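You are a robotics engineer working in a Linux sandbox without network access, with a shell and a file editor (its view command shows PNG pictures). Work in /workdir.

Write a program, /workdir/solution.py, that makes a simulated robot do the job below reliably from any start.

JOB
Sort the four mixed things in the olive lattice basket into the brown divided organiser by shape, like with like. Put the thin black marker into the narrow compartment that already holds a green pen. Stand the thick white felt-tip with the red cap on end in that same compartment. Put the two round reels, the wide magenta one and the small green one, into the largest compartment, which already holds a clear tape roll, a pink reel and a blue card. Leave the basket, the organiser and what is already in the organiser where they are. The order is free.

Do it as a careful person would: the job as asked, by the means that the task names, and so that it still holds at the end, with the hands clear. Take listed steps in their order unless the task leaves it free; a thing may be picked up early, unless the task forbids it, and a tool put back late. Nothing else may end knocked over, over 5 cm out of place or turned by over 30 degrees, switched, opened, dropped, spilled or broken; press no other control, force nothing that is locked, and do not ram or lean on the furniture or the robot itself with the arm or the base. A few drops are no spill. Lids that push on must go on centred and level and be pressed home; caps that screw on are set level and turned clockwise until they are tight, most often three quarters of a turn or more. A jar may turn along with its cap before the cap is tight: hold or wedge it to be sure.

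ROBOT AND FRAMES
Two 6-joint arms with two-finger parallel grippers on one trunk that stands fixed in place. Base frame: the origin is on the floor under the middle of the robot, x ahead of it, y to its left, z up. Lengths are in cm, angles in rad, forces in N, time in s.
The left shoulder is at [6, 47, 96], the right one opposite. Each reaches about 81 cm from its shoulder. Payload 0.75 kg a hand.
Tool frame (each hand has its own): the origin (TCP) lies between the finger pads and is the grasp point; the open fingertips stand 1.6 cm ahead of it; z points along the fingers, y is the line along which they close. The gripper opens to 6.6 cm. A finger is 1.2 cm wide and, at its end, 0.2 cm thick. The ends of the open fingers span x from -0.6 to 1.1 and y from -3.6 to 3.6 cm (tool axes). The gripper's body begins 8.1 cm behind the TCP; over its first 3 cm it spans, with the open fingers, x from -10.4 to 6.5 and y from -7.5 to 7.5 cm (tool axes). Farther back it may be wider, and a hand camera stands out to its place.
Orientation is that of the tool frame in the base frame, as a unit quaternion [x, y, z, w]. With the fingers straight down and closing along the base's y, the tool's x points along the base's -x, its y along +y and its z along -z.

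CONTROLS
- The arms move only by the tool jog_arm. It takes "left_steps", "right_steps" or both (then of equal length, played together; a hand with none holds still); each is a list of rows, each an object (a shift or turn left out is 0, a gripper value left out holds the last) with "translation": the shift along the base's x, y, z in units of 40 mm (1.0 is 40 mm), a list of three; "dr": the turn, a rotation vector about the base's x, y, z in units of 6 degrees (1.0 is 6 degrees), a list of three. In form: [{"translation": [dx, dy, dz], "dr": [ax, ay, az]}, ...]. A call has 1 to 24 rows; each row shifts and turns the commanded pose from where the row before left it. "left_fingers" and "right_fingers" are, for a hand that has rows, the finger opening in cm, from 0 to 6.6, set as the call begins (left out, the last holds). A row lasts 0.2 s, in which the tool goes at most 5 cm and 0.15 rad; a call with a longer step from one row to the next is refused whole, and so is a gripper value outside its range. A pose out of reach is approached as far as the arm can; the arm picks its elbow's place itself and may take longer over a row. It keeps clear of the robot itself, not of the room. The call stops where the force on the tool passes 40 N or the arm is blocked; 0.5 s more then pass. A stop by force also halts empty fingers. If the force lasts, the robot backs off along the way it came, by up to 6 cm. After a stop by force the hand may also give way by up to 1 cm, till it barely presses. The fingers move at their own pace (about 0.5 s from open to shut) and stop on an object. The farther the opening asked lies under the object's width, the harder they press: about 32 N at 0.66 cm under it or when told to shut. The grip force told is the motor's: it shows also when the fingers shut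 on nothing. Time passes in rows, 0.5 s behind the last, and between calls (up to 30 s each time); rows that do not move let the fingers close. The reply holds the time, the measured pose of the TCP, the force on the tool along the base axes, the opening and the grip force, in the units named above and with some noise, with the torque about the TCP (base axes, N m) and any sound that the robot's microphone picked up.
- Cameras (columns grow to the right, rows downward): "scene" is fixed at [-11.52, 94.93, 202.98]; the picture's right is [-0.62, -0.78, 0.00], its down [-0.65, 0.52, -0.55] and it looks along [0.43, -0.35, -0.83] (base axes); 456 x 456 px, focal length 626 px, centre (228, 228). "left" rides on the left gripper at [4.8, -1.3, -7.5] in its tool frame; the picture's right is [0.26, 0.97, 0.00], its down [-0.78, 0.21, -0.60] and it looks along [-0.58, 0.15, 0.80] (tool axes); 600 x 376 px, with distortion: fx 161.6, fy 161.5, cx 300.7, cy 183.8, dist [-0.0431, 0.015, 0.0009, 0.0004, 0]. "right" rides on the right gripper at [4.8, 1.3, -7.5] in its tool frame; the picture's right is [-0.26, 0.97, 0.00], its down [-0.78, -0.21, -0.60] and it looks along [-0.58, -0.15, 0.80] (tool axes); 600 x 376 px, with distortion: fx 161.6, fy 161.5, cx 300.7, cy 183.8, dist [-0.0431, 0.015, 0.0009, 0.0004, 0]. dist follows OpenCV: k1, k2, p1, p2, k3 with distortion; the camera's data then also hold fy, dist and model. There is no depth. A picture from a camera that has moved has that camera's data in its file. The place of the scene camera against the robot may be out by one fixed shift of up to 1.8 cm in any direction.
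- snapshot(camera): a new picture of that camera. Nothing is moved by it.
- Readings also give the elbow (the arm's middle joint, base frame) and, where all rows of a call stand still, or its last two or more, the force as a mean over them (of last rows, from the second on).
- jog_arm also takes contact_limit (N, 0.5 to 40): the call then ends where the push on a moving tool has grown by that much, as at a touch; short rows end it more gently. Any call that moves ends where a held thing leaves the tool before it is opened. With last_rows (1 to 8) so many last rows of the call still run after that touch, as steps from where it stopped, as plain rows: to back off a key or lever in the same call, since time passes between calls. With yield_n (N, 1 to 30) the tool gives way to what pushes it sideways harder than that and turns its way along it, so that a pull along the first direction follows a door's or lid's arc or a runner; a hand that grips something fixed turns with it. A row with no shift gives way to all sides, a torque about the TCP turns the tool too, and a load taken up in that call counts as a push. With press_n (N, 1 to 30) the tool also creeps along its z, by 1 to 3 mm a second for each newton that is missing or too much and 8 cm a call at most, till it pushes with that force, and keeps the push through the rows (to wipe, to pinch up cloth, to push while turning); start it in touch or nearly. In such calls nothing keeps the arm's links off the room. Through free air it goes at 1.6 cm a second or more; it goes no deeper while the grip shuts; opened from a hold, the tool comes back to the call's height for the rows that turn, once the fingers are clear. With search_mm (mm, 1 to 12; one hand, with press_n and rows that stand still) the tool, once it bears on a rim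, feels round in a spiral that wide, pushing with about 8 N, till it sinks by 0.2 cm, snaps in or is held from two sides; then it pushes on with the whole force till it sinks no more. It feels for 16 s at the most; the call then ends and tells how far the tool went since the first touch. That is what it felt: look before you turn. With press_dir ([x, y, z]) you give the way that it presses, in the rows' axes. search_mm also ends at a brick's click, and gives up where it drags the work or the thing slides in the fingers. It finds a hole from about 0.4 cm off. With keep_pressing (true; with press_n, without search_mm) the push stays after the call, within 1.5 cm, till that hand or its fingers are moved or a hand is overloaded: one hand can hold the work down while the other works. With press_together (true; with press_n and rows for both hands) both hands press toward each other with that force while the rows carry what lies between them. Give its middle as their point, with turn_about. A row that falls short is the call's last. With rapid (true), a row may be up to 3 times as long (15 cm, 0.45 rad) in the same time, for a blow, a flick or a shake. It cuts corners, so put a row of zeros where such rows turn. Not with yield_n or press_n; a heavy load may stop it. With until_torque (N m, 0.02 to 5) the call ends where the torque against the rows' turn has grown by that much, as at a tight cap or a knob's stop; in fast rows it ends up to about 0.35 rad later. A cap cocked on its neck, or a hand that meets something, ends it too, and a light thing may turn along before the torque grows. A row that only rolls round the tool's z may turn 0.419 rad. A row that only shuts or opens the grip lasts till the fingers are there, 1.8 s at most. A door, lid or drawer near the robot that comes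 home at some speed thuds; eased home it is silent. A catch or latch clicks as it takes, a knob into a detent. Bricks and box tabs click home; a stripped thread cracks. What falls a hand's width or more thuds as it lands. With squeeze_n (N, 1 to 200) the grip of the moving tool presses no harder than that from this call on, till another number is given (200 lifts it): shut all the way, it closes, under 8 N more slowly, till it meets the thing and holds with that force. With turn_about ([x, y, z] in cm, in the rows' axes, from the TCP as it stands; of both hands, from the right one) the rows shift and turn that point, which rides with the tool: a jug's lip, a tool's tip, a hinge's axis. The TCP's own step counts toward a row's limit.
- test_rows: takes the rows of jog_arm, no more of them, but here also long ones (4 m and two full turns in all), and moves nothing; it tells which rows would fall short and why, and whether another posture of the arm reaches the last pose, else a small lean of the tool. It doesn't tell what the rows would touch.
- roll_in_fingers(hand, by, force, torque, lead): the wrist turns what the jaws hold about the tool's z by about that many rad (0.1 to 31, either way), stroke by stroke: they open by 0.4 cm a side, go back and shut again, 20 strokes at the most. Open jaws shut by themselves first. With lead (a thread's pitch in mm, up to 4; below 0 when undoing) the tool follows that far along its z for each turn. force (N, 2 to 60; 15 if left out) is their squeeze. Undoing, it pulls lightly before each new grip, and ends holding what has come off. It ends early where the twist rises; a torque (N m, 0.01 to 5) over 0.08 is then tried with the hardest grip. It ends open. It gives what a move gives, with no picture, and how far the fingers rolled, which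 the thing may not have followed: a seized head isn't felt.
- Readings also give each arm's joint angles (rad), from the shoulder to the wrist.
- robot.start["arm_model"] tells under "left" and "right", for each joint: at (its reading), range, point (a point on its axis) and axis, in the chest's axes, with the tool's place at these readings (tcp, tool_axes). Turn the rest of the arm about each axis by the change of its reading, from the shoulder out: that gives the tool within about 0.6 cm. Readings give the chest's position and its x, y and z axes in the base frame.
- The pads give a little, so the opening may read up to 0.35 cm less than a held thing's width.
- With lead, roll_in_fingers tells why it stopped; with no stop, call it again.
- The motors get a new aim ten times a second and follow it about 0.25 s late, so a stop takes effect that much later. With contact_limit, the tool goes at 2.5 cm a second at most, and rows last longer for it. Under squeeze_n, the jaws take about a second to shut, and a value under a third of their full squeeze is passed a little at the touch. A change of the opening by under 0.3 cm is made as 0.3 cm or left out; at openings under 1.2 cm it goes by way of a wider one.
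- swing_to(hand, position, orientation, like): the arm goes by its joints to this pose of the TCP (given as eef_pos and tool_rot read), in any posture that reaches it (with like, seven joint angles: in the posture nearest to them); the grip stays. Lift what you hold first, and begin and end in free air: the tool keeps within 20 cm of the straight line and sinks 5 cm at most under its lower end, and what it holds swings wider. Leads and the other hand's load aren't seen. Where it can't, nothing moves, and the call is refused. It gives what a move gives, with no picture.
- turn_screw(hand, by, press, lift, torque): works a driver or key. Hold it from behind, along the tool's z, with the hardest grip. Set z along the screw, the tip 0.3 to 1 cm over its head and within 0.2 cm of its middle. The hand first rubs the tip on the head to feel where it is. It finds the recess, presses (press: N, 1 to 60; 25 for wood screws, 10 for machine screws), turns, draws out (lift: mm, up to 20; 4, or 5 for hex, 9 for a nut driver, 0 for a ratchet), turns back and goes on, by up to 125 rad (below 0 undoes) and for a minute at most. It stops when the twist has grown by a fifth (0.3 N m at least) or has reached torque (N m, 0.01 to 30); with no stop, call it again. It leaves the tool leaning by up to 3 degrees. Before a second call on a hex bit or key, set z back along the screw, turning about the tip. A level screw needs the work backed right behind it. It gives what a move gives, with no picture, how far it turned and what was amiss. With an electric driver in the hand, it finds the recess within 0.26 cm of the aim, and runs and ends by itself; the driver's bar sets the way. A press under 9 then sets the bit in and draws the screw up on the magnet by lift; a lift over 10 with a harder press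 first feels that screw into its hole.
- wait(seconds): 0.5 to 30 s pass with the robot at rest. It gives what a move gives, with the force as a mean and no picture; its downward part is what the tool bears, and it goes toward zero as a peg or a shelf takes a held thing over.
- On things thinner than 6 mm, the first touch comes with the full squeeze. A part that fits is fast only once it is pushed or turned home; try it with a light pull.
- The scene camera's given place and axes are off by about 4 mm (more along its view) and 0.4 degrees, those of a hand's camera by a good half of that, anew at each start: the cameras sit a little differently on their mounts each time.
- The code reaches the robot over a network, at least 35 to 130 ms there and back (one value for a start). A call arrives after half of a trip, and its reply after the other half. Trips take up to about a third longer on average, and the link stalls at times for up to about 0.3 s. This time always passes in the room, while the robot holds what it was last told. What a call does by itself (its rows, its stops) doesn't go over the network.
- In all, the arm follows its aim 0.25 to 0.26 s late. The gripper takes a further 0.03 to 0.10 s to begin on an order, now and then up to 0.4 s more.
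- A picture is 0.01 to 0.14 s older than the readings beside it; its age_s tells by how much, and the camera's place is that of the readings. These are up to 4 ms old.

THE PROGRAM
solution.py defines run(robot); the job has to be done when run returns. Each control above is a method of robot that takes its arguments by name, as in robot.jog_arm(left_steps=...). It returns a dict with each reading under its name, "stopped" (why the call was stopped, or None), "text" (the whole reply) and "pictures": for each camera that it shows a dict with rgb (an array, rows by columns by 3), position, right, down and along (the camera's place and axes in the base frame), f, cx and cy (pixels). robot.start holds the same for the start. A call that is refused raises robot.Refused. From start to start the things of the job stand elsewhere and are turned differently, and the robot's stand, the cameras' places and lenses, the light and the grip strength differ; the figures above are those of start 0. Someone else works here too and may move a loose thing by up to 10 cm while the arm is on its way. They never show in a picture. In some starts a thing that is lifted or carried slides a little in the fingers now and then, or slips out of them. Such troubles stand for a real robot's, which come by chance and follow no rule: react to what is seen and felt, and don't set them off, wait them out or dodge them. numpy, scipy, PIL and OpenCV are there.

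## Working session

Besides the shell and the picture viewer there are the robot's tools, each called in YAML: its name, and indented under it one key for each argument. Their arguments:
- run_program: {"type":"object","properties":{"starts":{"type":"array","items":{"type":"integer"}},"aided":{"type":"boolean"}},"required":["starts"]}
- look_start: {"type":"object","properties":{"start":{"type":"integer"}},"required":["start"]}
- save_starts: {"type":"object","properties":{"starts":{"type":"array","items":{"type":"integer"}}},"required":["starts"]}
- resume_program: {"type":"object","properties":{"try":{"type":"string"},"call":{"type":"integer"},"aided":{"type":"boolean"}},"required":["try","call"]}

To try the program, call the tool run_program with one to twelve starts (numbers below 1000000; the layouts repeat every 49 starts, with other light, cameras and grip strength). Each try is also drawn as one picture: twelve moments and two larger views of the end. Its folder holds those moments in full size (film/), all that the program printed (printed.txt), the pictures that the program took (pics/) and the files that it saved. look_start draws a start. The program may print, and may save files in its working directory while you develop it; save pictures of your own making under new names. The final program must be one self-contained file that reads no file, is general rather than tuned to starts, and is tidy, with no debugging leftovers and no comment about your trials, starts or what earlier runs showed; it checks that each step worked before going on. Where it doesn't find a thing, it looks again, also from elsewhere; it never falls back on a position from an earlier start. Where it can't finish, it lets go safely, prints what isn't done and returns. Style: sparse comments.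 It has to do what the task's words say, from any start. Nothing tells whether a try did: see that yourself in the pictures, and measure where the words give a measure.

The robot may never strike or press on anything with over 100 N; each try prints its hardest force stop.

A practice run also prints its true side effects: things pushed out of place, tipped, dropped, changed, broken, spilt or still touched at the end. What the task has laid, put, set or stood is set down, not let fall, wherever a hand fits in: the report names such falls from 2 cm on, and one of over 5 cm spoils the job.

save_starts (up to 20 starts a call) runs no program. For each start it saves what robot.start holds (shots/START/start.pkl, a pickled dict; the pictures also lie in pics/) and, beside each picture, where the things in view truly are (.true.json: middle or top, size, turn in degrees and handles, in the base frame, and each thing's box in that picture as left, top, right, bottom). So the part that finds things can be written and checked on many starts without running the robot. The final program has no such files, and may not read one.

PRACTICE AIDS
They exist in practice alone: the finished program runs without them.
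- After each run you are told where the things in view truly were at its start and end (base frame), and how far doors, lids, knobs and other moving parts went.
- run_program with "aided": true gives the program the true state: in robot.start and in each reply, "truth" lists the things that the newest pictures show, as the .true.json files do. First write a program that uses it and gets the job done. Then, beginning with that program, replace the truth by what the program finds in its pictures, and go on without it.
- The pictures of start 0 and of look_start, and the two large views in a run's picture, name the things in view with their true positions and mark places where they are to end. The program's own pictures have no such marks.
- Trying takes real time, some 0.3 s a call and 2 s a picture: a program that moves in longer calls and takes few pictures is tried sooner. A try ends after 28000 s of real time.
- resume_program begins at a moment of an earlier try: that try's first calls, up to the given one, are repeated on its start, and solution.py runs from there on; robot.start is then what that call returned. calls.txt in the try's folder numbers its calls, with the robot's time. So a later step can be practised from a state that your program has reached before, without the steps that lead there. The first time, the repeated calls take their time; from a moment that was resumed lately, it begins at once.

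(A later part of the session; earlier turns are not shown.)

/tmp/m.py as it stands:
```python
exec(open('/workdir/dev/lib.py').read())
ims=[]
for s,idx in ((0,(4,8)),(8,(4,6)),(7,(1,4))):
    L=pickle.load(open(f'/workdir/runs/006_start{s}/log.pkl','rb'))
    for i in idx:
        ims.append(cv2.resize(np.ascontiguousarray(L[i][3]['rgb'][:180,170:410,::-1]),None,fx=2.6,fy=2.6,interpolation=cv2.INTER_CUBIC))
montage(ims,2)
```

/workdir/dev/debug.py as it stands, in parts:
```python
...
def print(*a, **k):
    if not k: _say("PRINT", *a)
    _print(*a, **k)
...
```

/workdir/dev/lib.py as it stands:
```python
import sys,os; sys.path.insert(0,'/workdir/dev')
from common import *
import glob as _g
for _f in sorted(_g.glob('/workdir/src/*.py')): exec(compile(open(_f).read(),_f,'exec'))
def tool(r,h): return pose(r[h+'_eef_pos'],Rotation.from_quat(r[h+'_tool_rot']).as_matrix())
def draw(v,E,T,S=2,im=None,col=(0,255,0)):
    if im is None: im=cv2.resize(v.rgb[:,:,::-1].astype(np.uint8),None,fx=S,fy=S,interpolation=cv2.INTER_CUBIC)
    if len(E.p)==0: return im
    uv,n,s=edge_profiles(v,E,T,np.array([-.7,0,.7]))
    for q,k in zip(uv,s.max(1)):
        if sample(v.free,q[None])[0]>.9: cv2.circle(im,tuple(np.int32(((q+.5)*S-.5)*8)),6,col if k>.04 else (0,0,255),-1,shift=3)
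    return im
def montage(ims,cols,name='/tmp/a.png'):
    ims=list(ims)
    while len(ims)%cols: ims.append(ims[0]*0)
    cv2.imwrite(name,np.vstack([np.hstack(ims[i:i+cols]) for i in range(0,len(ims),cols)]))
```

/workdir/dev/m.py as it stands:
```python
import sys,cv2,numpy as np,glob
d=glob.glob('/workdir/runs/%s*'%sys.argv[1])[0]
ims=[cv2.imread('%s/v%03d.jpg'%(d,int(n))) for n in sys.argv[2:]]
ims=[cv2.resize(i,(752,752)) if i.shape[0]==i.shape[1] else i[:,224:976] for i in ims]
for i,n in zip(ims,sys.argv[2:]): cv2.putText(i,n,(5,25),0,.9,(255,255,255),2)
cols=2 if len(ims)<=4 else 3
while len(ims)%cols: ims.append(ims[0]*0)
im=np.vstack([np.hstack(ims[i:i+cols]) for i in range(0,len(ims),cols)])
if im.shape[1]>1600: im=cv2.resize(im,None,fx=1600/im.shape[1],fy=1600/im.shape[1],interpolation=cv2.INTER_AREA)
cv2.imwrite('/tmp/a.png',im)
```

```bash
cd /workdir && awk '$1<=240' runs/012_start7/debug.txt | cut -c1-230 | head -150
```

```text
    0 c1 VIEW 1 scene 
    0 c1    find_container organiser True [0.99, 0.51, 0.54, 0.45] [ 38.18 -73.02  76.  ]   4.7s
    0 c1    find_container basket True [0.94, 0.73, 0.61, 0.62] [ 62.53 -49.43  76.  ]   1.0s
   13 c3 TRAVEL right [ 38.13 -73.06  95.  ] z [ 0. -0. -1.] q [-0.68  0.24  1.63  0.01  1.28  0.  ] left [-0.24  0.06 -0.1 ]
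   13 c4 VIEW 2 right [ 38.34 -73.14  95.08]
   13 c4    track organiser True [0.96] [ 38.94 -73.17  76.  ]  off [-0.57 -0.07  0.46  0.96 -0.52 -2.84] 0.2s
   18 c5 TRAVEL right [ 61.32 -49.45  95.  ] z [ 0.1 -0.  -1. ] q [-0.03  0.67  0.93 -0.02  1.45  0.05] left [ 0.22 -0.09  0.14]
   18 c6 VIEW 3 right [ 61.09 -49.34  94.86]
   18 c6    track basket True [1.0] [ 63.46 -49.43  76.  ]  off [-0.46 -0.    0.45  1.06 -0.18 -2.73] 0.1s
   18 c6 STATE sort_one
   19 c7 TRAVEL right [ 61.47 -49.34  95.  ] z [ 0.1 -0.  -1. ] q [-0.04  0.69  0.89 -0.02  1.46  0.04] left [-0.05  0.13  0.05]
   19 c8 VIEW 4 right [ 61.52 -49.47  94.93]
   19 c8    track basket True [0.99] [ 63.48 -49.4   76.  ]  off [-0.45 -0.08  0.46  1.16 -0.15 -2.73] 0.1s
   19 c8    find_thing magenta reel True ['c0.82', 1.0] [ 58.78 -49.67  77.1 ] err [-0.12  0.03 -0.  ] tilt 0.0/0 off [-0.43 -0.1   0.46  1.15 -0.13 -2.71] 0.1s
   19 c8    track magenta reel True [1.0] [ 58.78 -49.67  77.1 ] err [-0.12  0.03 -0.  ] tilt 0.0/0 off [-0.43 -0.11  0.46  1.14 -0.12 -2.71] 0.1s
   19 c8    find_thing green reel True ['c0.82', 1.0] [ 61.76 -44.9   77.3 ] err [-0.14 -0.   -0.  ] tilt 0.0/0 off [-0.42 -0.12  0.45  1.17 -0.13 -2.71] 0.1s
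   19 c8    find_thing white felt-tip True ['c0.85/0.12/0.10/0.09', 0.46, 0.97, 0.2, 0.33, 0.23, 0.31, 0.25] [ 65.02 -50.96  77.2 ] err [-0.08 -0.06 -0.  ] tilt 0.0/0 off [-0.46 -0.14  0.46  1.2  -0.14 -2.7 ] 0.7s
   19 c8    find_thing black marker True ['c0.46/0.34/0.30/0.30', 0.89, 0.71, 0.53, 0.63] [ 67.63 -53.7   76.83] err [-0.27  0.    0.03] tilt 0.0/0 off [-0.5  -0.17  0.5   1.22 -0.07 -2.72] 0.4s
   19 c8 GRIP magenta reel 3.4 right [ 57.25 -48.46  78.5 ] z [-0.  0. -1.] 3.05 8.3s
   32 c9 TRAVEL right [ 57.25 -48.46  85.5 ] z [-0.  0. -1.] q [-0.02  0.68  1.26 -0.02  1.21 -1.03] left [ 0.24 -0.1   0.75]
   34 c10    fingers 3.05 -> 3.00
   36 c12    reach z 85.5 left [ 0.2  -0.09  0.24] rot 0.4 n 2 lag [ 6 45 14 -3 -3  2]
   36 c13 VIEW 5 right [ 57.06 -48.29  85.26]
   36 c13    track magenta reel True [0.99] [ 58.73 -49.67  77.1 ] err [-0.17  0.03 -0.  ] tilt 0.0/0 off [-0.51 -0.29  0.51  0.95  0.08 -2.62] 0.1s
   36 c13    track basket True [0.84, 0.94] [ 63.63 -49.63  76.01]  off [-0.52 -0.22  0.47  0.99  0.14 -2.7 ] 0.2s
   36 c13    track green reel True [0.84, 0.84] [ 61.72 -45.    77.3 ] err [-0.18 -0.1   0.  ] tilt 0.0/0 off [-0.59 -0.23  0.47  1.15  0.13 -2.58] 0.2s
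   36 c13    track white felt-tip True [0.99] [ 64.98 -51.    77.2 ] err [-0.12 -0.1  -0.  ] tilt 0.0/0 off [-0.58 -0.25  0.47  1.11  0.14 -2.5 ] 0.1s
   40 c15    reach z 81.5 left [-0.1   0.03 -0.14] rot 0.4 n 2 lag [-1  5 -1 -4  0  0]
   40 c16 VIEW 6 right [ 57.51 -48.66  81.63]
   40 c16    track magenta reel True [0.94] [ 58.76 -49.79  77.1 ] err [-0.14 -0.09 -0.  ] tilt 0.0/0 off [-0.6  -0.26  0.44  1.09  0.16 -2.53] 0.1s
   43 c18    reach z 79.9 left [-0.05 -0.05  0.05] rot 0.0 n 2 lag [-1  7 -6 -4  7 -4]
   47 c21    reach z 78.5 left [ 0.04  0.01 -0.02] rot 0.4 n 3 lag [-2  7 -4 -2  0 -4]
   49 c22    fingers 0.00 -> 1.86
   51 c23    reach z 85.5 left [0.16 0.01 0.19] rot 0.3 n 1 lag [-3 46 14 -2 -3 -4]
   51 c24 VIEW 7 right [ 57.15 -48.48  85.28]
   51 c24    held True 0.94 was [ 0.29 -1.9   1.42] [-0.  0. -1.] now [ 0.12 -2.08  1.35] [ 0.11  0.   -0.99] w 1.86 err [-0.02 -0.13 -0.07] tilt 6.2/1
   51 c24 TAKEN magenta reel
   51 c24 STATE stow
   51 c24 PLAN cost 2.0 tilt 11 z [-0.14  0.14 -0.98] [[-2.0, 0.5, 11.2], [-1.9, 0.5, 8.9], [-1.6, 0.3, 7.1], [-2.3, -0.7, 2.6]]
   58 c25 TRAVEL right [ 36.07 -75.29  88.94] z [-0.18 -0.08 -0.98] q [-0.66  0.36  1.67 -0.2   1.2  -2.53] left [-0.13 -0.01 -0.1 ]
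   58 c26 VIEW 8 right [ 36.15 -75.18  89.  ]
   58 c26    held True 0.98 was [ 0.12 -2.08  1.35] [ 0.11  0.   -0.99] now [ 0.13 -2.1   1.32] [ 0.12  0.01 -0.99] w 1.85 err [-0.24  0.42 -0.19] tilt 12.3/11
   58 c26    track organiser True [0.94] [ 38.88 -72.89  76.  ]  off [-0.6  -0.25  0.01  0.83  0.65 -2.67] 0.2s
   64 c30    reach z 88.9 left [ 0.15  0.03 -0.01] rot 0.8 n 4 lag [ 4  9 -4 -4 -1  2]
   65 c31    reach z 86.7 left [ 0.12  0.03 -0.03] rot 0.2 n 1 lag [-1  3 -1  0  3  0]
   65 c32 VIEW 9 right [ 35.93 -75.    86.66]
   65 c32    held True 0.98 was [ 0.13 -2.1   1.32] [ 0.12  0.01 -0.99] now [ 0.13 -2.1   1.31] [ 0.12  0.01 -0.99] w 1.85 err [-0.18  0.3   0.15] tilt 13.2/11
   65 c32    track organiser True [0.92] [ 38.91 -72.87  76.  ]  off [-0.76 -0.14 -0.09  1.07  0.68 -2.91] 0.2s
   66 c33    reach z 86.7 left [-0.04  0.07  0.05] rot 0.2 n 1 lag [-3  5  8  2  3 -3]
   68 c34    reach z 85.8 left [-0.03  0.02 -0.02] rot 0.3 n 1 lag [-4  2 -2  4  2 -2]
   69 c35    reach z 84.9 left [ 0.04 -0.01  0.06] rot 0.4 n 1 lag [-1  3  0 -2  2  2]
   69 c36 VIEW 10 right [ 36.27 -74.71  84.74]
   69 c36    held True 1.00 was [ 0.13 -2.1   1.31] [ 0.12  0.01 -0.99] now [ 0.13 -2.1   1.31] [ 0.12  0.01 -0.99] w 1.85 err [-0.25  0.29 -0.08] tilt 13.3/11
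   69 c36    track organiser True [0.91] [ 38.88 -72.86  76.  ]  off [-0.76 -0.26 -0.08  1.19  0.66 -3.05] 0.2s
   69 c36    reach z 84.9 left [-0.   -0.12  0.04] rot 0.3 n 0 lag [ 0  2  4 -2 -2  5]
   72 c38    reach z 84.0 left [-0.04  0.01  0.09] rot 0.4 n 2 lag [-2  3 -1 -1  1 -3]
   75 c41    reach z 83.1 left [-0.07  0.09 -0.02] rot 0.1 n 3 lag [-2  3 -1  2 -5  0]
   75 c42 VIEW 11 right [ 36.73 -74.97  83.03]
   75 c42    held True 0.89 was [ 0.13 -2.1   1.31] [ 0.12  0.01 -0.99] now [ 0.13 -2.1   1.32] [ 0.12  0.01 -0.99] w 1.85 err [-0.17  0.23  0.11] tilt 13.0/11
   75 c42    track organiser True [0.91] [ 38.92 -72.89  76.  ]  off [-0.8  -0.19 -0.07  1.35  0.56 -3.15] 0.2s
   75 c42    reach z 83.1 left [-0.01 -0.06  0.1 ] rot 0.2 n 0 lag [-1  2  2  4 -7  0]
   78 c44    reach z 82.2 left [ 0.   -0.02 -0.01] rot 0.3 n 2 lag [-2  5 11 -1 -4 -2]
   80 c46    reach z 81.3 left [-0.05  0.09  0.03] rot 0.3 n 2 lag [-4  7  8  5  2 -3]
   84 c49    reach z 80.4 left [ 0.11 -0.03  0.05] rot 0.3 n 3 lag [ 0  5  9  2 -1 -5]
   84 c49 STATE let_go
   86 c50    fingers 2.69 -> 2.64
   86 c50 LET GO [-3.97  0.77  2.74]
   87 c51    reach z 81.3 left [-0.17  0.17 -0.16] rot 0.4 n 1 lag [ 0 45  3 -5 -1  9]
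   89 c53    reach z 82.2 left [-0.06 -0.24 -0.07] rot 0.3 n 2 lag [ 3 41 -2  0  2 -1]
   90 c54    reach z 83.1 left [-0.01  0.22 -0.06] rot 0.4 n 1 lag [-1 43 -6  7 -5 -7]
   92 c55    reach z 84.0 left [ 0.18  0.16 -0.01] rot 0.4 n 1 lag [-2 43 -5  0 -4 -1]
   93 c56    reach z 84.9 left [-0.04  0.08  0.02] rot 0.3 n 1 lag [ 0 46  4  0 -2  3]
   94 c57    reach z 85.8 left [ 0.05  0.09 -0.11] rot 0.3 n 1 lag [-5 41 -1  6 -7  2]
   96 c59    reach z 86.7 left [-0.07  0.01 -0.12] rot 0.1 n 2 lag [ 4 42  6 -3  0  2]
   98 c60    reach z 88.9 left [ 0.16 -0.11  0.  ] rot 0.1 n 1 lag [ 4 36 14 -4 -6  3]
   98 c60 DESCEND True
   98 c60 STATE check
  105 c62 TRAVEL right [ 37.1  -77.54  95.  ] z [ 0. -0. -1.] q [-0.76  0.31  1.53 -0.02  1.3   0.05] left [-0.01  0.09  0.06]
  106 c63    fingers 6.60 -> 6.60
  106 c64 VIEW 12 right [ 37.16 -77.73  95.14]
  106 c64    track organiser True [0.87, 0.86] [ 38.91 -72.9   76.  ]  off [-0.79 -0.15  0.1   1.32  0.47 -2.97] 0.4s
  106 c64    find_settled magenta reel False [0.09, 0.19] [ 38.6 -75.3  78.6] err [  4.3   5.2 -15.1] tilt 13.1/1 off [-0.79 -0.15  0.1   1.32  0.47 -2.97] 0.4s
  106 c64    find_thing magenta reel False ['c0.51/0.40/0.28', 0.18, 0.29, 0.35, 'c0.55/0.52', 0.18, 0.29, 0.35] [ 38.6 -75.3  78.6] err [  4.3   5.2 -15.1] tilt 13.1/1 off [-0.79 -0.15  0.1   1.32  0.47 -2.97] 2.0s
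  106 c64 CHECK []
  106 c64 STATE sort_one
  111 c65 TRAVEL right [ 38.61 -75.29  95.  ] z [ 0. -0. -1.] q [-0.7   0.29  1.55 -0.03  1.3   0.06] left [-0.04  0.06 -0.18]
  111 c66 VIEW 13 right [ 38.63 -75.36  95.17]
  111 c66    track organiser True [0.8, 0.8] [ 38.91 -72.9   76.  ]  off [-0.77 -0.17  0.14  1.3   0.4  -2.96] 0.4s
  111 c66    find_thing magenta reel False ['c0.53/0.43/0.40', 0.3, 0.28, 0.25, 'c0.52/0.50/0.44', 0.3, 0.28, 0.25] None  off [-0.77 -0.17  0.14  1.3   0.4  -2.96] 2.1s
  118 c67 TRAVEL right [ 61.58 -49.53  95.  ] z [ 0.1 -0.  -1. ] q [-0.03  0.69  0.92 -0.02  1.43  0.05] left [ 0.07 -0.06  0.5 ]
  118 c68 VIEW 14 right [ 61.5  -49.45  94.45]
  118 c68    track basket True [0.82, 0.82] [ 63.52 -49.62  76.01]  off [-0.81 -0.1   0.08  1.26  0.11 -2.97] 0.2s
  118 c68    find_thing magenta reel False ['c0.54/0.45', 0.22, 0.34, 'c0.67/0.51', 0.22, 0.34, 0.36, 0.39] None  off [-0.81 -0.1   0.08  1.26  0.11 -2.97] 2.0s
  125 c69 TRAVEL right [ 38.91 -72.9   95.  ] z [ 0. -0. -1.] q [-0.65  0.24  1.62 -0.02  1.29  0.05] left [ 0.34 -0.17 -0.02]
  125 c70 VIEW 15 right [ 38.54 -72.71  95.  ]
  125 c70    track organiser True [0.61, 0.61] [ 38.91 -72.95  76.  ]  off [-0.8  -0.17  0.12  1.22  0.29 -3.02] 0.4s
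  125 c70    find_thing magenta reel False ['c0.55/0.49', 0.29, 0.31, 'c0.49/0.45/0.40', 0.29, 0.31, 0.29, 0.46] None  off [-0.8  -0.17  0.12  1.22  0.29 -3.02] 2.0s
  132 c72 VIEW 16 scene 
  136 c73 TRAVEL right [ 53.87 -74.31  95.  ] z [ 0.09 -0.05 -1.  ] q [-0.51  0.68  0.93 -0.02  1.44  0.05] left [-0.02  0.02  0.18]
  136 c74 VIEW 17 right [ 53.89 -74.34  94.78]
  136 c74    find_thing magenta reel False ['c', 'c0.57/0.48', 0.31, 0.25, 'c0.53/0.43/0.42', 0.31, 0.25, 0.33] None  off [-0.8  -0.17  0.12  1.22  0.29 -3.02] 2.0s
  142 c75 TRAVEL right [ 43.86 -59.13  95.  ] z [ 0. -0. -1.] q [-0.29  0.18  1.71 -0.02  1.24  0.06] left [-0.05 -0.05  0.05]
  142 c76 VIEW 18 right [ 43.91 -59.07  94.94]
  142 c76    track organiser True [0.8, 0.81] [ 38.94 -72.97  76.  ]  off [-0.59 -0.29  0.08  1.19  0.4  -2.78] 0.5s
  142 c76    find_thing magenta reel False ['c0.59/0.51', 0.28, None, 'c0.59/0.45', 0.28, None, 0.28, 0.36] None  off [-0.59 -0.29  0.08  1.19  0.4  -2.78] 2.1s
  147 c77 TRAVEL right [ 24.86 -65.3   95.  ] z [ 0. -0. -1.] q [-0.76 -0.25  2.2  -0.02  1.17  0.05] left [-0.19  0.08 -0.43]
  147 c78 VIEW 19 right [ 25.03 -65.41  95.42]
  147 c78    find_thing magenta reel False ['c0.53/0.42/0.38', None, 0.27, 0.25, 'c0.51/0.51/0.43', None, 0.27, 0.25] None  off [-0.59 -0.29  0.08  1.19  0.4  -2.78] 2.2s
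  153 c79 TRAVEL right [ 24.86 -85.29  95.  ] z [ 0. -0. -1.] q [-1.11  0.26  1.59 -0.02  1.27  0.04] left [ 0.28 -0.08 -0.1 ]
  153 c80 VIEW 20 right [ 24.54 -85.24  95.09]
  153 c80    find_thing magenta reel False ['c0.47/0.33/0.31', 0.28, 0.29, 0.28, 'c0.54/0.46/0.46', 0.28, 0.29, 0.28] None  off [-0.59 -0.29  0.08  1.19  0.4  -2.78] 2.2s
  158 c81 TRAVEL right [ 42.57 -89.94  95.  ] z [ 0.06 -0.08 -1.  ] q [-0.85  0.74  0.83 -0.02  1.48  0.04] left [-0.04 -0.02  0.43]
  158 c82 VIEW 21 right [ 42.56 -89.93  94.57]
  158 c82    find_thing magenta reel False ['c0.52/0.51', 0.31, 0.22, 'c0.47/0.46/0.46', 0.31, 0.22, 0.41, 0.53] None  off [-0.59 -0.29  0.08  1.19  0.4  -2.78] 2.0s
  164 c83 TRAVEL right [ 38.61 -75.29  95.  ] z [ 0. -0. -1.] q [-0.7   0.31  1.55 -0.02  1.29 -1.25] left [-0.07 -0.07  0.72]
  164 c84 VIEW 22 right [ 38.69 -75.17  94.28]
  164 c84    track organiser True [0.93] [ 38.95 -72.99  76.  ]  off [-0.65 -0.33  0.35  1.    0.13 -2.55] 0.2s
  164 c84    find_thing magenta reel False ['c0.54/0.54', 0.25, 0.22, 'c0.57/0.44', 0.25, 0.22, 0.36, 0.27] None  off [-0.65 -0.33  0.35  1.    0.13 -2.55] 2.0s
  170 c85 TRAVEL right [ 61.53 -49.52  95.  ] z [ 0.1 -0.  -1. ] q [-0.04  0.69  0.89 -0.02  1.46 -1.26] left [-0.01  0.08 -0.1 ]
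  170 c86 VIEW 23 right [ 61.55 -49.54  95.11]
  170 c86    track basket True [0.82, 0.82] [ 63.55 -49.63  76.02]  off [-0.6  -0.21  0.31  1.1   0.24 -2.53] 0.2s
  170 c86    find_thing magenta reel False ['c0.55/0.54', 0.18, 0.25, 'c0.61/0.52', 0.18, 0.25, 0.2, 0.19] None  off [-0.6  -0.21  0.31  1.1   0.24 -2.53] 2.0s
  177 c87 TRAVEL right [ 38.94 -72.97  95.  ] z [ 0. -0. -1.] q [-0.65  0.25  1.61 -0.03  1.27 -1.25] left [-0.09  0.01 -0.08]
  177 c88 VIEW 24 right [ 39.06 -72.89  95.07]
  177 c88    track organiser True [0.94] [ 38.99 -72.99  76.  ]  off [-0.54 -0.42  0.31  0.88  0.23 -2.53] 0.2s
  177 c88    find_thing magenta reel False ['c0.56/0.55', 0.25, 0.2, 'c0.55/0.50/0.43', 0.25, 0.2, 0.37, 0.33] None  off [-0.54 -0.42  0.31  0.88  0.23 -2.53] 2.0s
  184 c90 VIEW 25 scene 
  189 c91 TRAVEL right [ 53.87 -74.31  95.  ] z [ 0.09 -0.05 -1.  ] q [-0.51  0.68  0.93 -0.01  1.44 -1.26] left [-0.08  0.1   0.25]
  189 c92 VIEW 26 right [ 53.95 -74.39  94.72]
  189 c92    find_thing magenta reel False ['c', 'c0.55/0.40/0.36', 0.22, 0.37, 0.23, 'c0.56/0.54/0.50', 0.22, 0.37] None  off [-0.54 -0.42  0.31  0.88  0.23 -2.53] 2.1s
  194 c93 TRAVEL right [ 43.86 -59.13  95.  ] z [ 0. -0. -1.] q [-0.3   0.19  1.71 -0.02  1.24 -1.25] left [-0.1  -0.1   0.03]
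  194 c94 VIEW 27 right [ 43.94 -58.96  94.94]
  194 c94    track organiser True [0.99] [ 38.98 -72.98  76.  ]  off [-0.65 -0.52  0.36  1.01  0.45 -2.74] 0.2s
  194 c94    find_thing magenta reel False ['c0.57/0.48', 0.29, 0.3, 'c0.57/0.54/0.46', 0.29, 0.3, 0.3, 0.24] None  off [-0.65 -0.52  0.36  1.01  0.45 -2.74] 2.1s
  199 c95 TRAVEL right [ 24.86 -65.3   95.  ] z [ 0. -0. -1.] q [-0.75 -0.24  2.2  -0.02  1.17 -1.25] left [-0.28 -0.04 -0.31]
  199 c96 VIEW 28 right [ 25.11 -65.23  95.29]
  199 c96    find_thing magenta reel True ['c0.51/0.45', None, 0.39, 'c0.57/0.47', None, 0.39, None, None] [ 38.05 -66.67  80.28] err [ 10.65   2.53 -13.72] tilt 82.0/1 off [-0.67 -0.51  0.38  0.94  0.44 -2.66] 3.0s
  199 c96    track magenta reel False [0.56, 0.57] [ 38.05 -66.67  80.28] err [ 10.65   2.53 -13.72] tilt 82.0/1 off [-0.67 -0.51  0.38  0.94  0.44 -2.66] 0.2s
  199 c96 STATE sort_one
  208 c97 TRAVEL right [ 61.68 -45.05  95.  ] z [ 0.  0. -1.] q [ 0.05  0.81  0.68 -0.02  1.64  0.05] left [ 0.03 -0.01  0.09]
  208 c98 VIEW 29 right [ 61.67 -45.04  94.91]
  208 c98    track basket True [0.81, 0.81] [ 63.55 -49.66  76.02]  off [-0.66 -0.31  0.42  1.18  0.05 -2.47] 0.2s
  208 c98    track green reel True [1.0] [ 61.72 -45.03  77.3 ] err [-0.08 -0.13 -0.  ] tilt 0.0/0 off [-0.65 -0.29  0.43  1.25  0.16 -2.62] 0.1s
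  208 c98    track white felt-tip True [0.76, 0.77] [ 64.95 -51.05  77.2 ] err [-0.05 -0.15 -0.  ] tilt 0.0/0 off [-0.71 -0.31  0.44  1.38  0.16 -2.57] 0.2s
  208 c98    track black marker False [0.12, 0.2] [ 67.75 -53.96  76.84] err [-0.15 -0.26  0.04] tilt 0.0/0 off [-0.71 -0.31  0.44  1.38  0.16 -2.57] 0.2s
  208 c98 GRIP green reel 1.5 right [ 61.45 -44.85  78.6 ] z [ 0. -0. -1.] 4.6 8.2s
  224 c100 TRAVEL right [ 61.45 -44.85  85.6 ] z [ 0. -0. -1.] q [ 0.04  0.84  0.95 -0.02  1.36 -2.53] left [0.31 0.38 0.41]
  226 c101    fingers 4.60 -> 4.60
  227 c102    reach z 85.6 left [-0.03  0.05 -0.2 ] rot 0.3 n 1 lag [-4 11  9  0 -1  0]
  227 c103 VIEW 30 right [ 61.42 -44.82  85.79]
```

```bash
cd /workdir && python dev/m.py 012_start7 6 7 11 12; grep -n "held" runs/0*/debug.txt | grep -v "w 3\.\|w 0\.\|w 1\.[0-6]" | cut -c1-200 | awk -F: '!seen[$1]++'
```

```text
runs/009_start7/debug.txt:29:   43 c17    held True 0.97 was [ 0.37 -1.9   1.42] [-0. -0. -1.] now [ 0.12 -2.09  1.26] [ 0.08 -0.01 -1.  ] w 1.90 err [ 0.02  0.05 -0.12] tilt 4.3/1
runs/011_start0/debug.txt:30:   41 c18    held True 0.96 was [ 0.29 -1.9   1.48] [-0.  0. -1.] now [ 0.23 -1.94  1.71] [ 0.07  0.02 -1.  ] w 1.84 err [ 0.21 -0.13 -0.27] tilt 3.8/0
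runs/012_start10/debug.txt:36:   50 c20    held True 0.90 was [ 0.04 -1.9   1.31] [-0. -0. -1.] now [ 0.16 -1.93  1.34] [ 0.   -0.01 -1.  ] w 1.85 err [ 0.51 -0.06 -0.04] tilt 0.9/0
runs/012_start2/debug.txt:38:   54 c20    held True 1.00 was [0.26 1.9  1.41] [-0.  0. -1.] now [0.24 1.94 1.37] [ 0.01 -0.   -1.  ] w 1.99 err [-0.24  0.02 -0.02] tilt 0.2/0
runs/012_start23/debug.txt:38:   50 c21    held True 0.97 was [ 0.44 -1.9   1.57] [-0. -0. -1.] now [ 0.14 -2.04  1.81] [ 0.15  0.01 -0.99] w 1.91 err [ 0.22  0.46 -0.14] tilt 8.6/1
runs/012_start7/debug.txt:36:   51 c24    held True 0.94 was [ 0.29 -1.9   1.42] [-0.  0. -1.] now [ 0.12 -2.08  1.35] [ 0.11  0.   -0.99] w 1.86 err [-0.02 -0.13 -0.07] tilt 6.2/1
```

View /tmp/a.png

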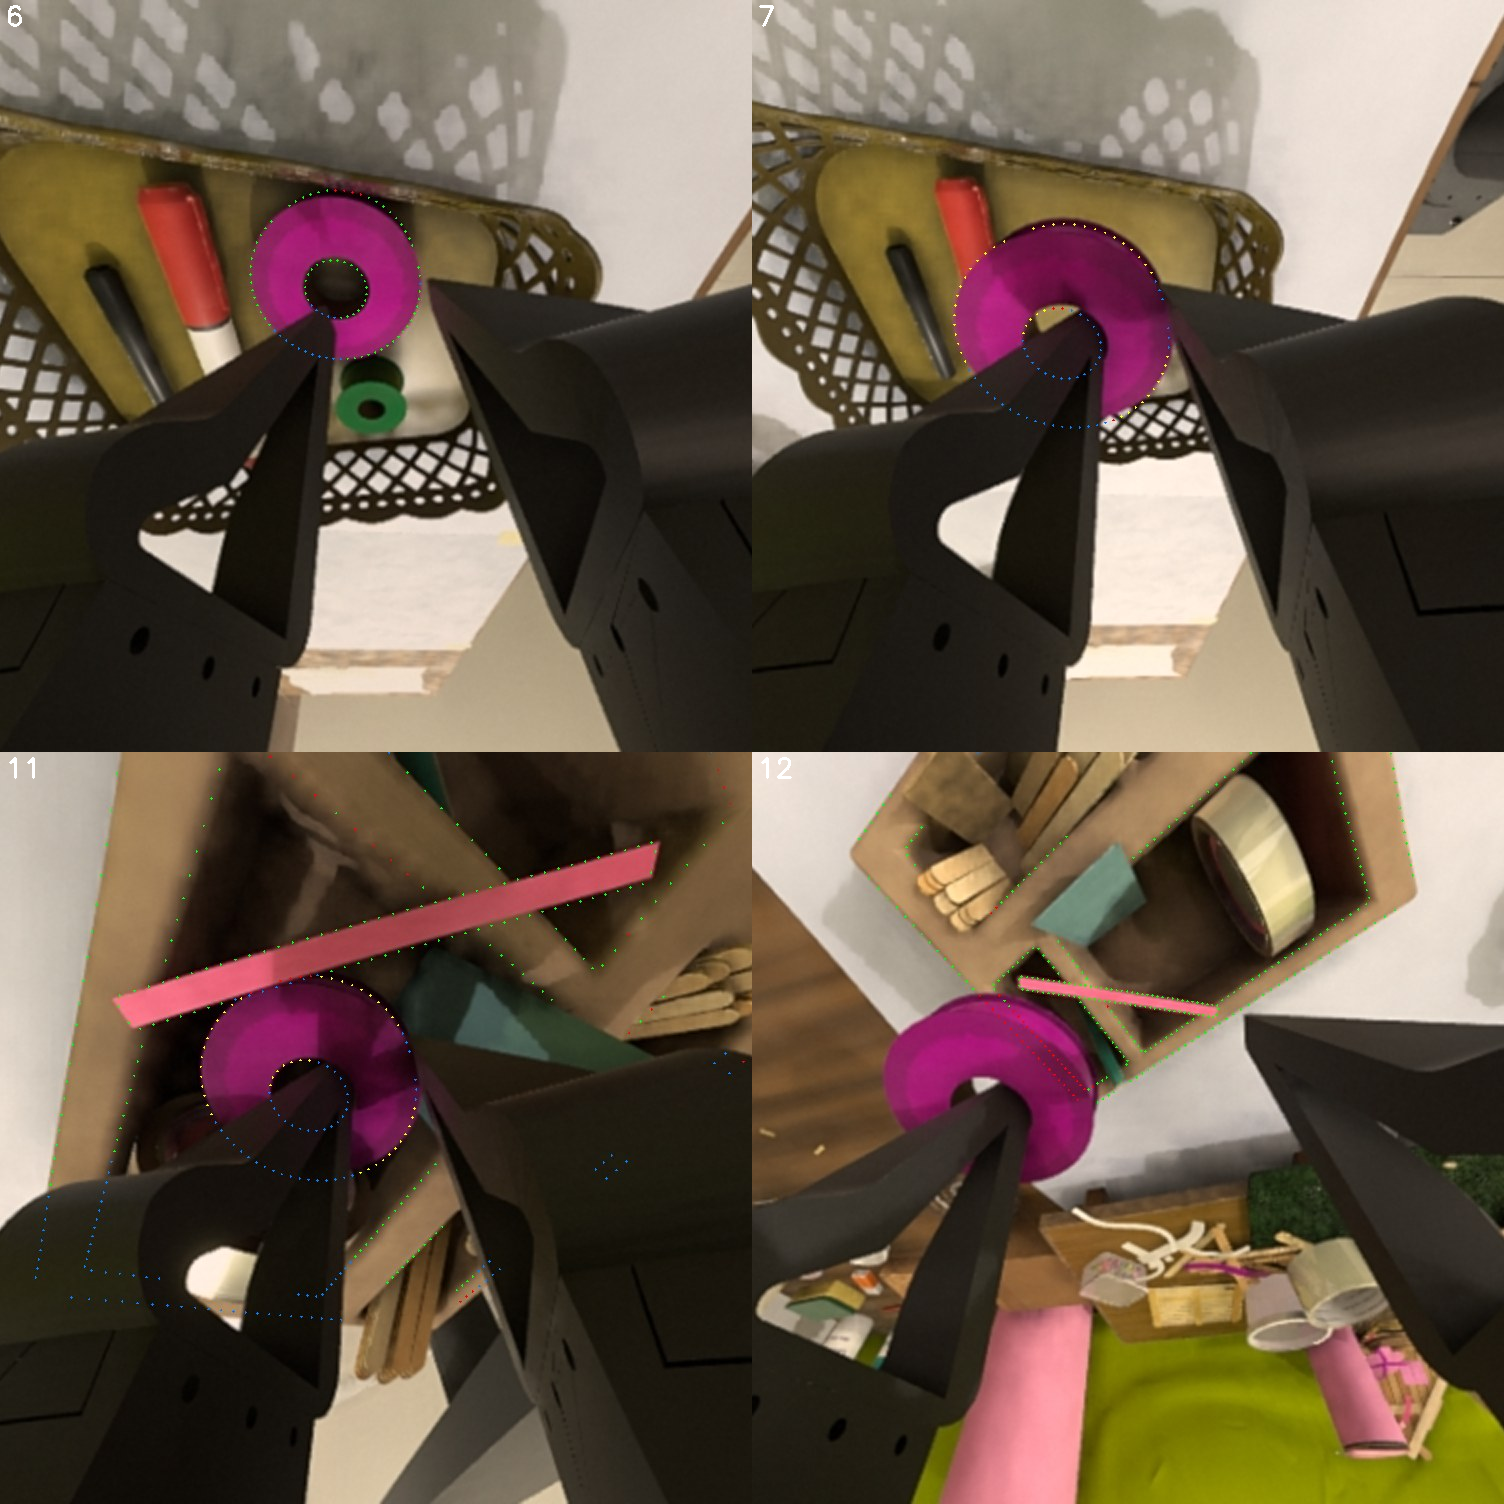

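```bash
cd /workdir && ls runs/012_start7/ | head -30; ls runs/012_start7/pics | head -20; python - <<'E'
import cv2,glob,numpy as np
fs=sorted(glob.glob('/workdir/runs/012_start7/pics/*right.png'))
print(fs[:16])
ims=[cv2.imread(f) for f in fs]
def crop(i,cx,cy): return cv2.resize(ims[i][cy-60:cy+60,cx-70:cx+70],None,fx=5,fy=5,interpolation=cv2.INTER_CUBIC)
idx=[i for i in range(len(fs))]
print(len(fs))
out=np.hstack([crop(10,275,170),crop(11,235,170)])
out=(255*(out/255.)**0.6).astype(np.uint8)
cv2.imwrite('/tmp/a.png',out)
E
awk '$1>225 && $1<262' runs/012_start7/debug.txt | cut -c1-200
```

```text
calls.txt
debug.txt
film
film.png
pics
printed.txt
solution.py
state_c112.pkl
state_c128.pkl
state_c147.pkl
state_c166.pkl
state_c186.pkl
state_c219.pkl
state_c221.pkl
state_c225.pkl
state_c24.pkl
state_c245.pkl
state_c319.pkl
state_c322.pkl
state_c325.pkl
state_c327.pkl
state_c329.pkl
state_c331.pkl
state_c347.pkl
state_c367.pkl
state_c49.pkl
state_c6.pkl
state_c60.pkl
state_c64.pkl
state_c96.pkl
000_left.json
000_left.png
000_right.json
000_right.png
000_scene.json
000_scene.png
001_scene.json
001_scene.png
005_right.json
005_right.png
008_right.json
008_right.png
010_right.json
010_right.png
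016_right.json
016_right.png
020_right.json
020_right.png
030_right.json
030_right.png
['/workdir/runs/012_start7/pics/000_right.png', '/workdir/runs/012_start7/pics/005_right.png', '/workdir/runs/012_start7/pics/008_right.png', '/workdir/runs/012_start7/pics/010_right.png', '/workdir/runs/012_start7/pics/016_right.png', '/workdir/runs/012_start7/pics/020_right.png', '/workdir/runs/012_start7/pics/030_right.png', '/workdir/runs/012_start7/pics/033_right.png', '/workdir/runs/012_start7/pics/040_right.png', '/workdir/runs/012_start7/pics/045_right.png', '/workdir/runs/012_start7/pics/052_right.png', '/workdir/runs/012_start7/pics/079_right.png', '/workdir/runs/012_start7/pics/082_right.png', '/workdir/runs/012_start7/pics/085_right.png', '/workdir/runs/012_start7/pics/088_right.png', '/workdir/runs/012_start7/pics/093_right.png']
73
  226 c101    fingers 4.60 -> 4.60
  227 c102    reach z 85.6 left [-0.03  0.05 -0.2 ] rot 0.3 n 1 lag [-4 11  9  0 -1  0]
  227 c103 VIEW 30 right [ 61.42 -44.82  85.79]
  227 c103    track green reel False [0.12, 0.22] [ 61.73 -45.01  77.3 ] err [ 3.73  3.89 -0.  ] tilt 0.0/0 off [-0.71 -0.31  0.44  1.38  0.16 -2.57] 0.2s
  227 c103    track basket True [0.84, 0.83] [ 63.52 -49.62  76.03]  off [-0.79 -0.08  0.49  1.14 -0.06 -2.57] 0.2s
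  227 c103    track white felt-tip True [0.94] [ 64.93 -51.07  77.19] err [-0.07 -0.17 -0.01] tilt 0.0/0 off [-0.6  -0.11  0.47  0.95 -0.05 -2.02] 0.1s
  229 c104    reach z 81.6 left [-0.23  0.01 -0.29] rot 0.5 n 1 lag [ -2  15 -13  -1  11   7]
  229 c105 VIEW 31 right [ 61.62 -44.74  81.89]
  229 c105    track green reel False [0.06, 0.26] [ 61.72 -45.02  77.3 ] err [ 3.72  3.88 -0.  ] tilt 0.0/0 off [-0.6  -0.11  0.47  0.95 -0.05 -2.02] 0.2s
  233 c108    reach z 80.0 left [-0.08 -0.05  0.04] rot 0.3 n 3 lag [ -6   6 -12  -3   0  -1]
  237 c111    reach z 78.6 left [-0.42 -0.14 -1.11] rot 1.3 n 3 lag [ -4 -31 -17   7   5  -3]
  237 c111 take TROUBLE the fingers did not get down round the green reel
  237 c111 PRINT Note: the fingers did not get down round the green reel.
  240 c112    reach z 85.7 left [0.37 0.02 1.38] rot 1.4 n 1 lag [-1 54  9  0 -5  0]
  240 c112 STATE sort_one
  247 c114 TRAVEL right [ 61.72 -45.02  95.  ] z [ 0.  0. -1.] q [ 0.05  0.83  0.67 -0.01  1.66  0.03] left [ 0.05 -0.15  1.28]
  249 c115    fingers 6.60 -> 6.60
  249 c116    MOVED olive lattice basket [0.5 0.9 0. ]
  249 c116 VIEW 32 right [ 61.66 -44.87  93.64]
  249 c116    track basket True [0.96] [ 63.51 -49.59  76.03]  off [-0.7  -0.22  0.43  0.11  0.94 -2.34] 0.1s
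  249 c116    track green reel False [0.27, 0.29] [ 61.71 -45.02  77.3 ] err [ 3.21  2.78 -0.  ] tilt 0.0/0 off [-0.7  -0.22  0.43  0.11  0.94 -2.34] 0.2s
  249 c116    track white felt-tip True [0.98] [ 64.94 -51.06  77.19] err [-0.56 -1.06 -0.01] tilt 0.0/0 off [-0.72 -0.24  0.42  0.08  0.94 -2.4 ] 0.1s
  249 c116    track black marker True [0.94] [ 67.54 -53.87  76.84] err [-0.66 -0.97  0.04] tilt 0.0/0 off [-0.69 -0.25  0.43  0.04  0.93 -2.41] 0.1s
  249 c116 GRIP green reel 1.5 right [ 61.44 -44.86  78.6 ] z [ 0. -0. -1.] 4.6 8.3s
```

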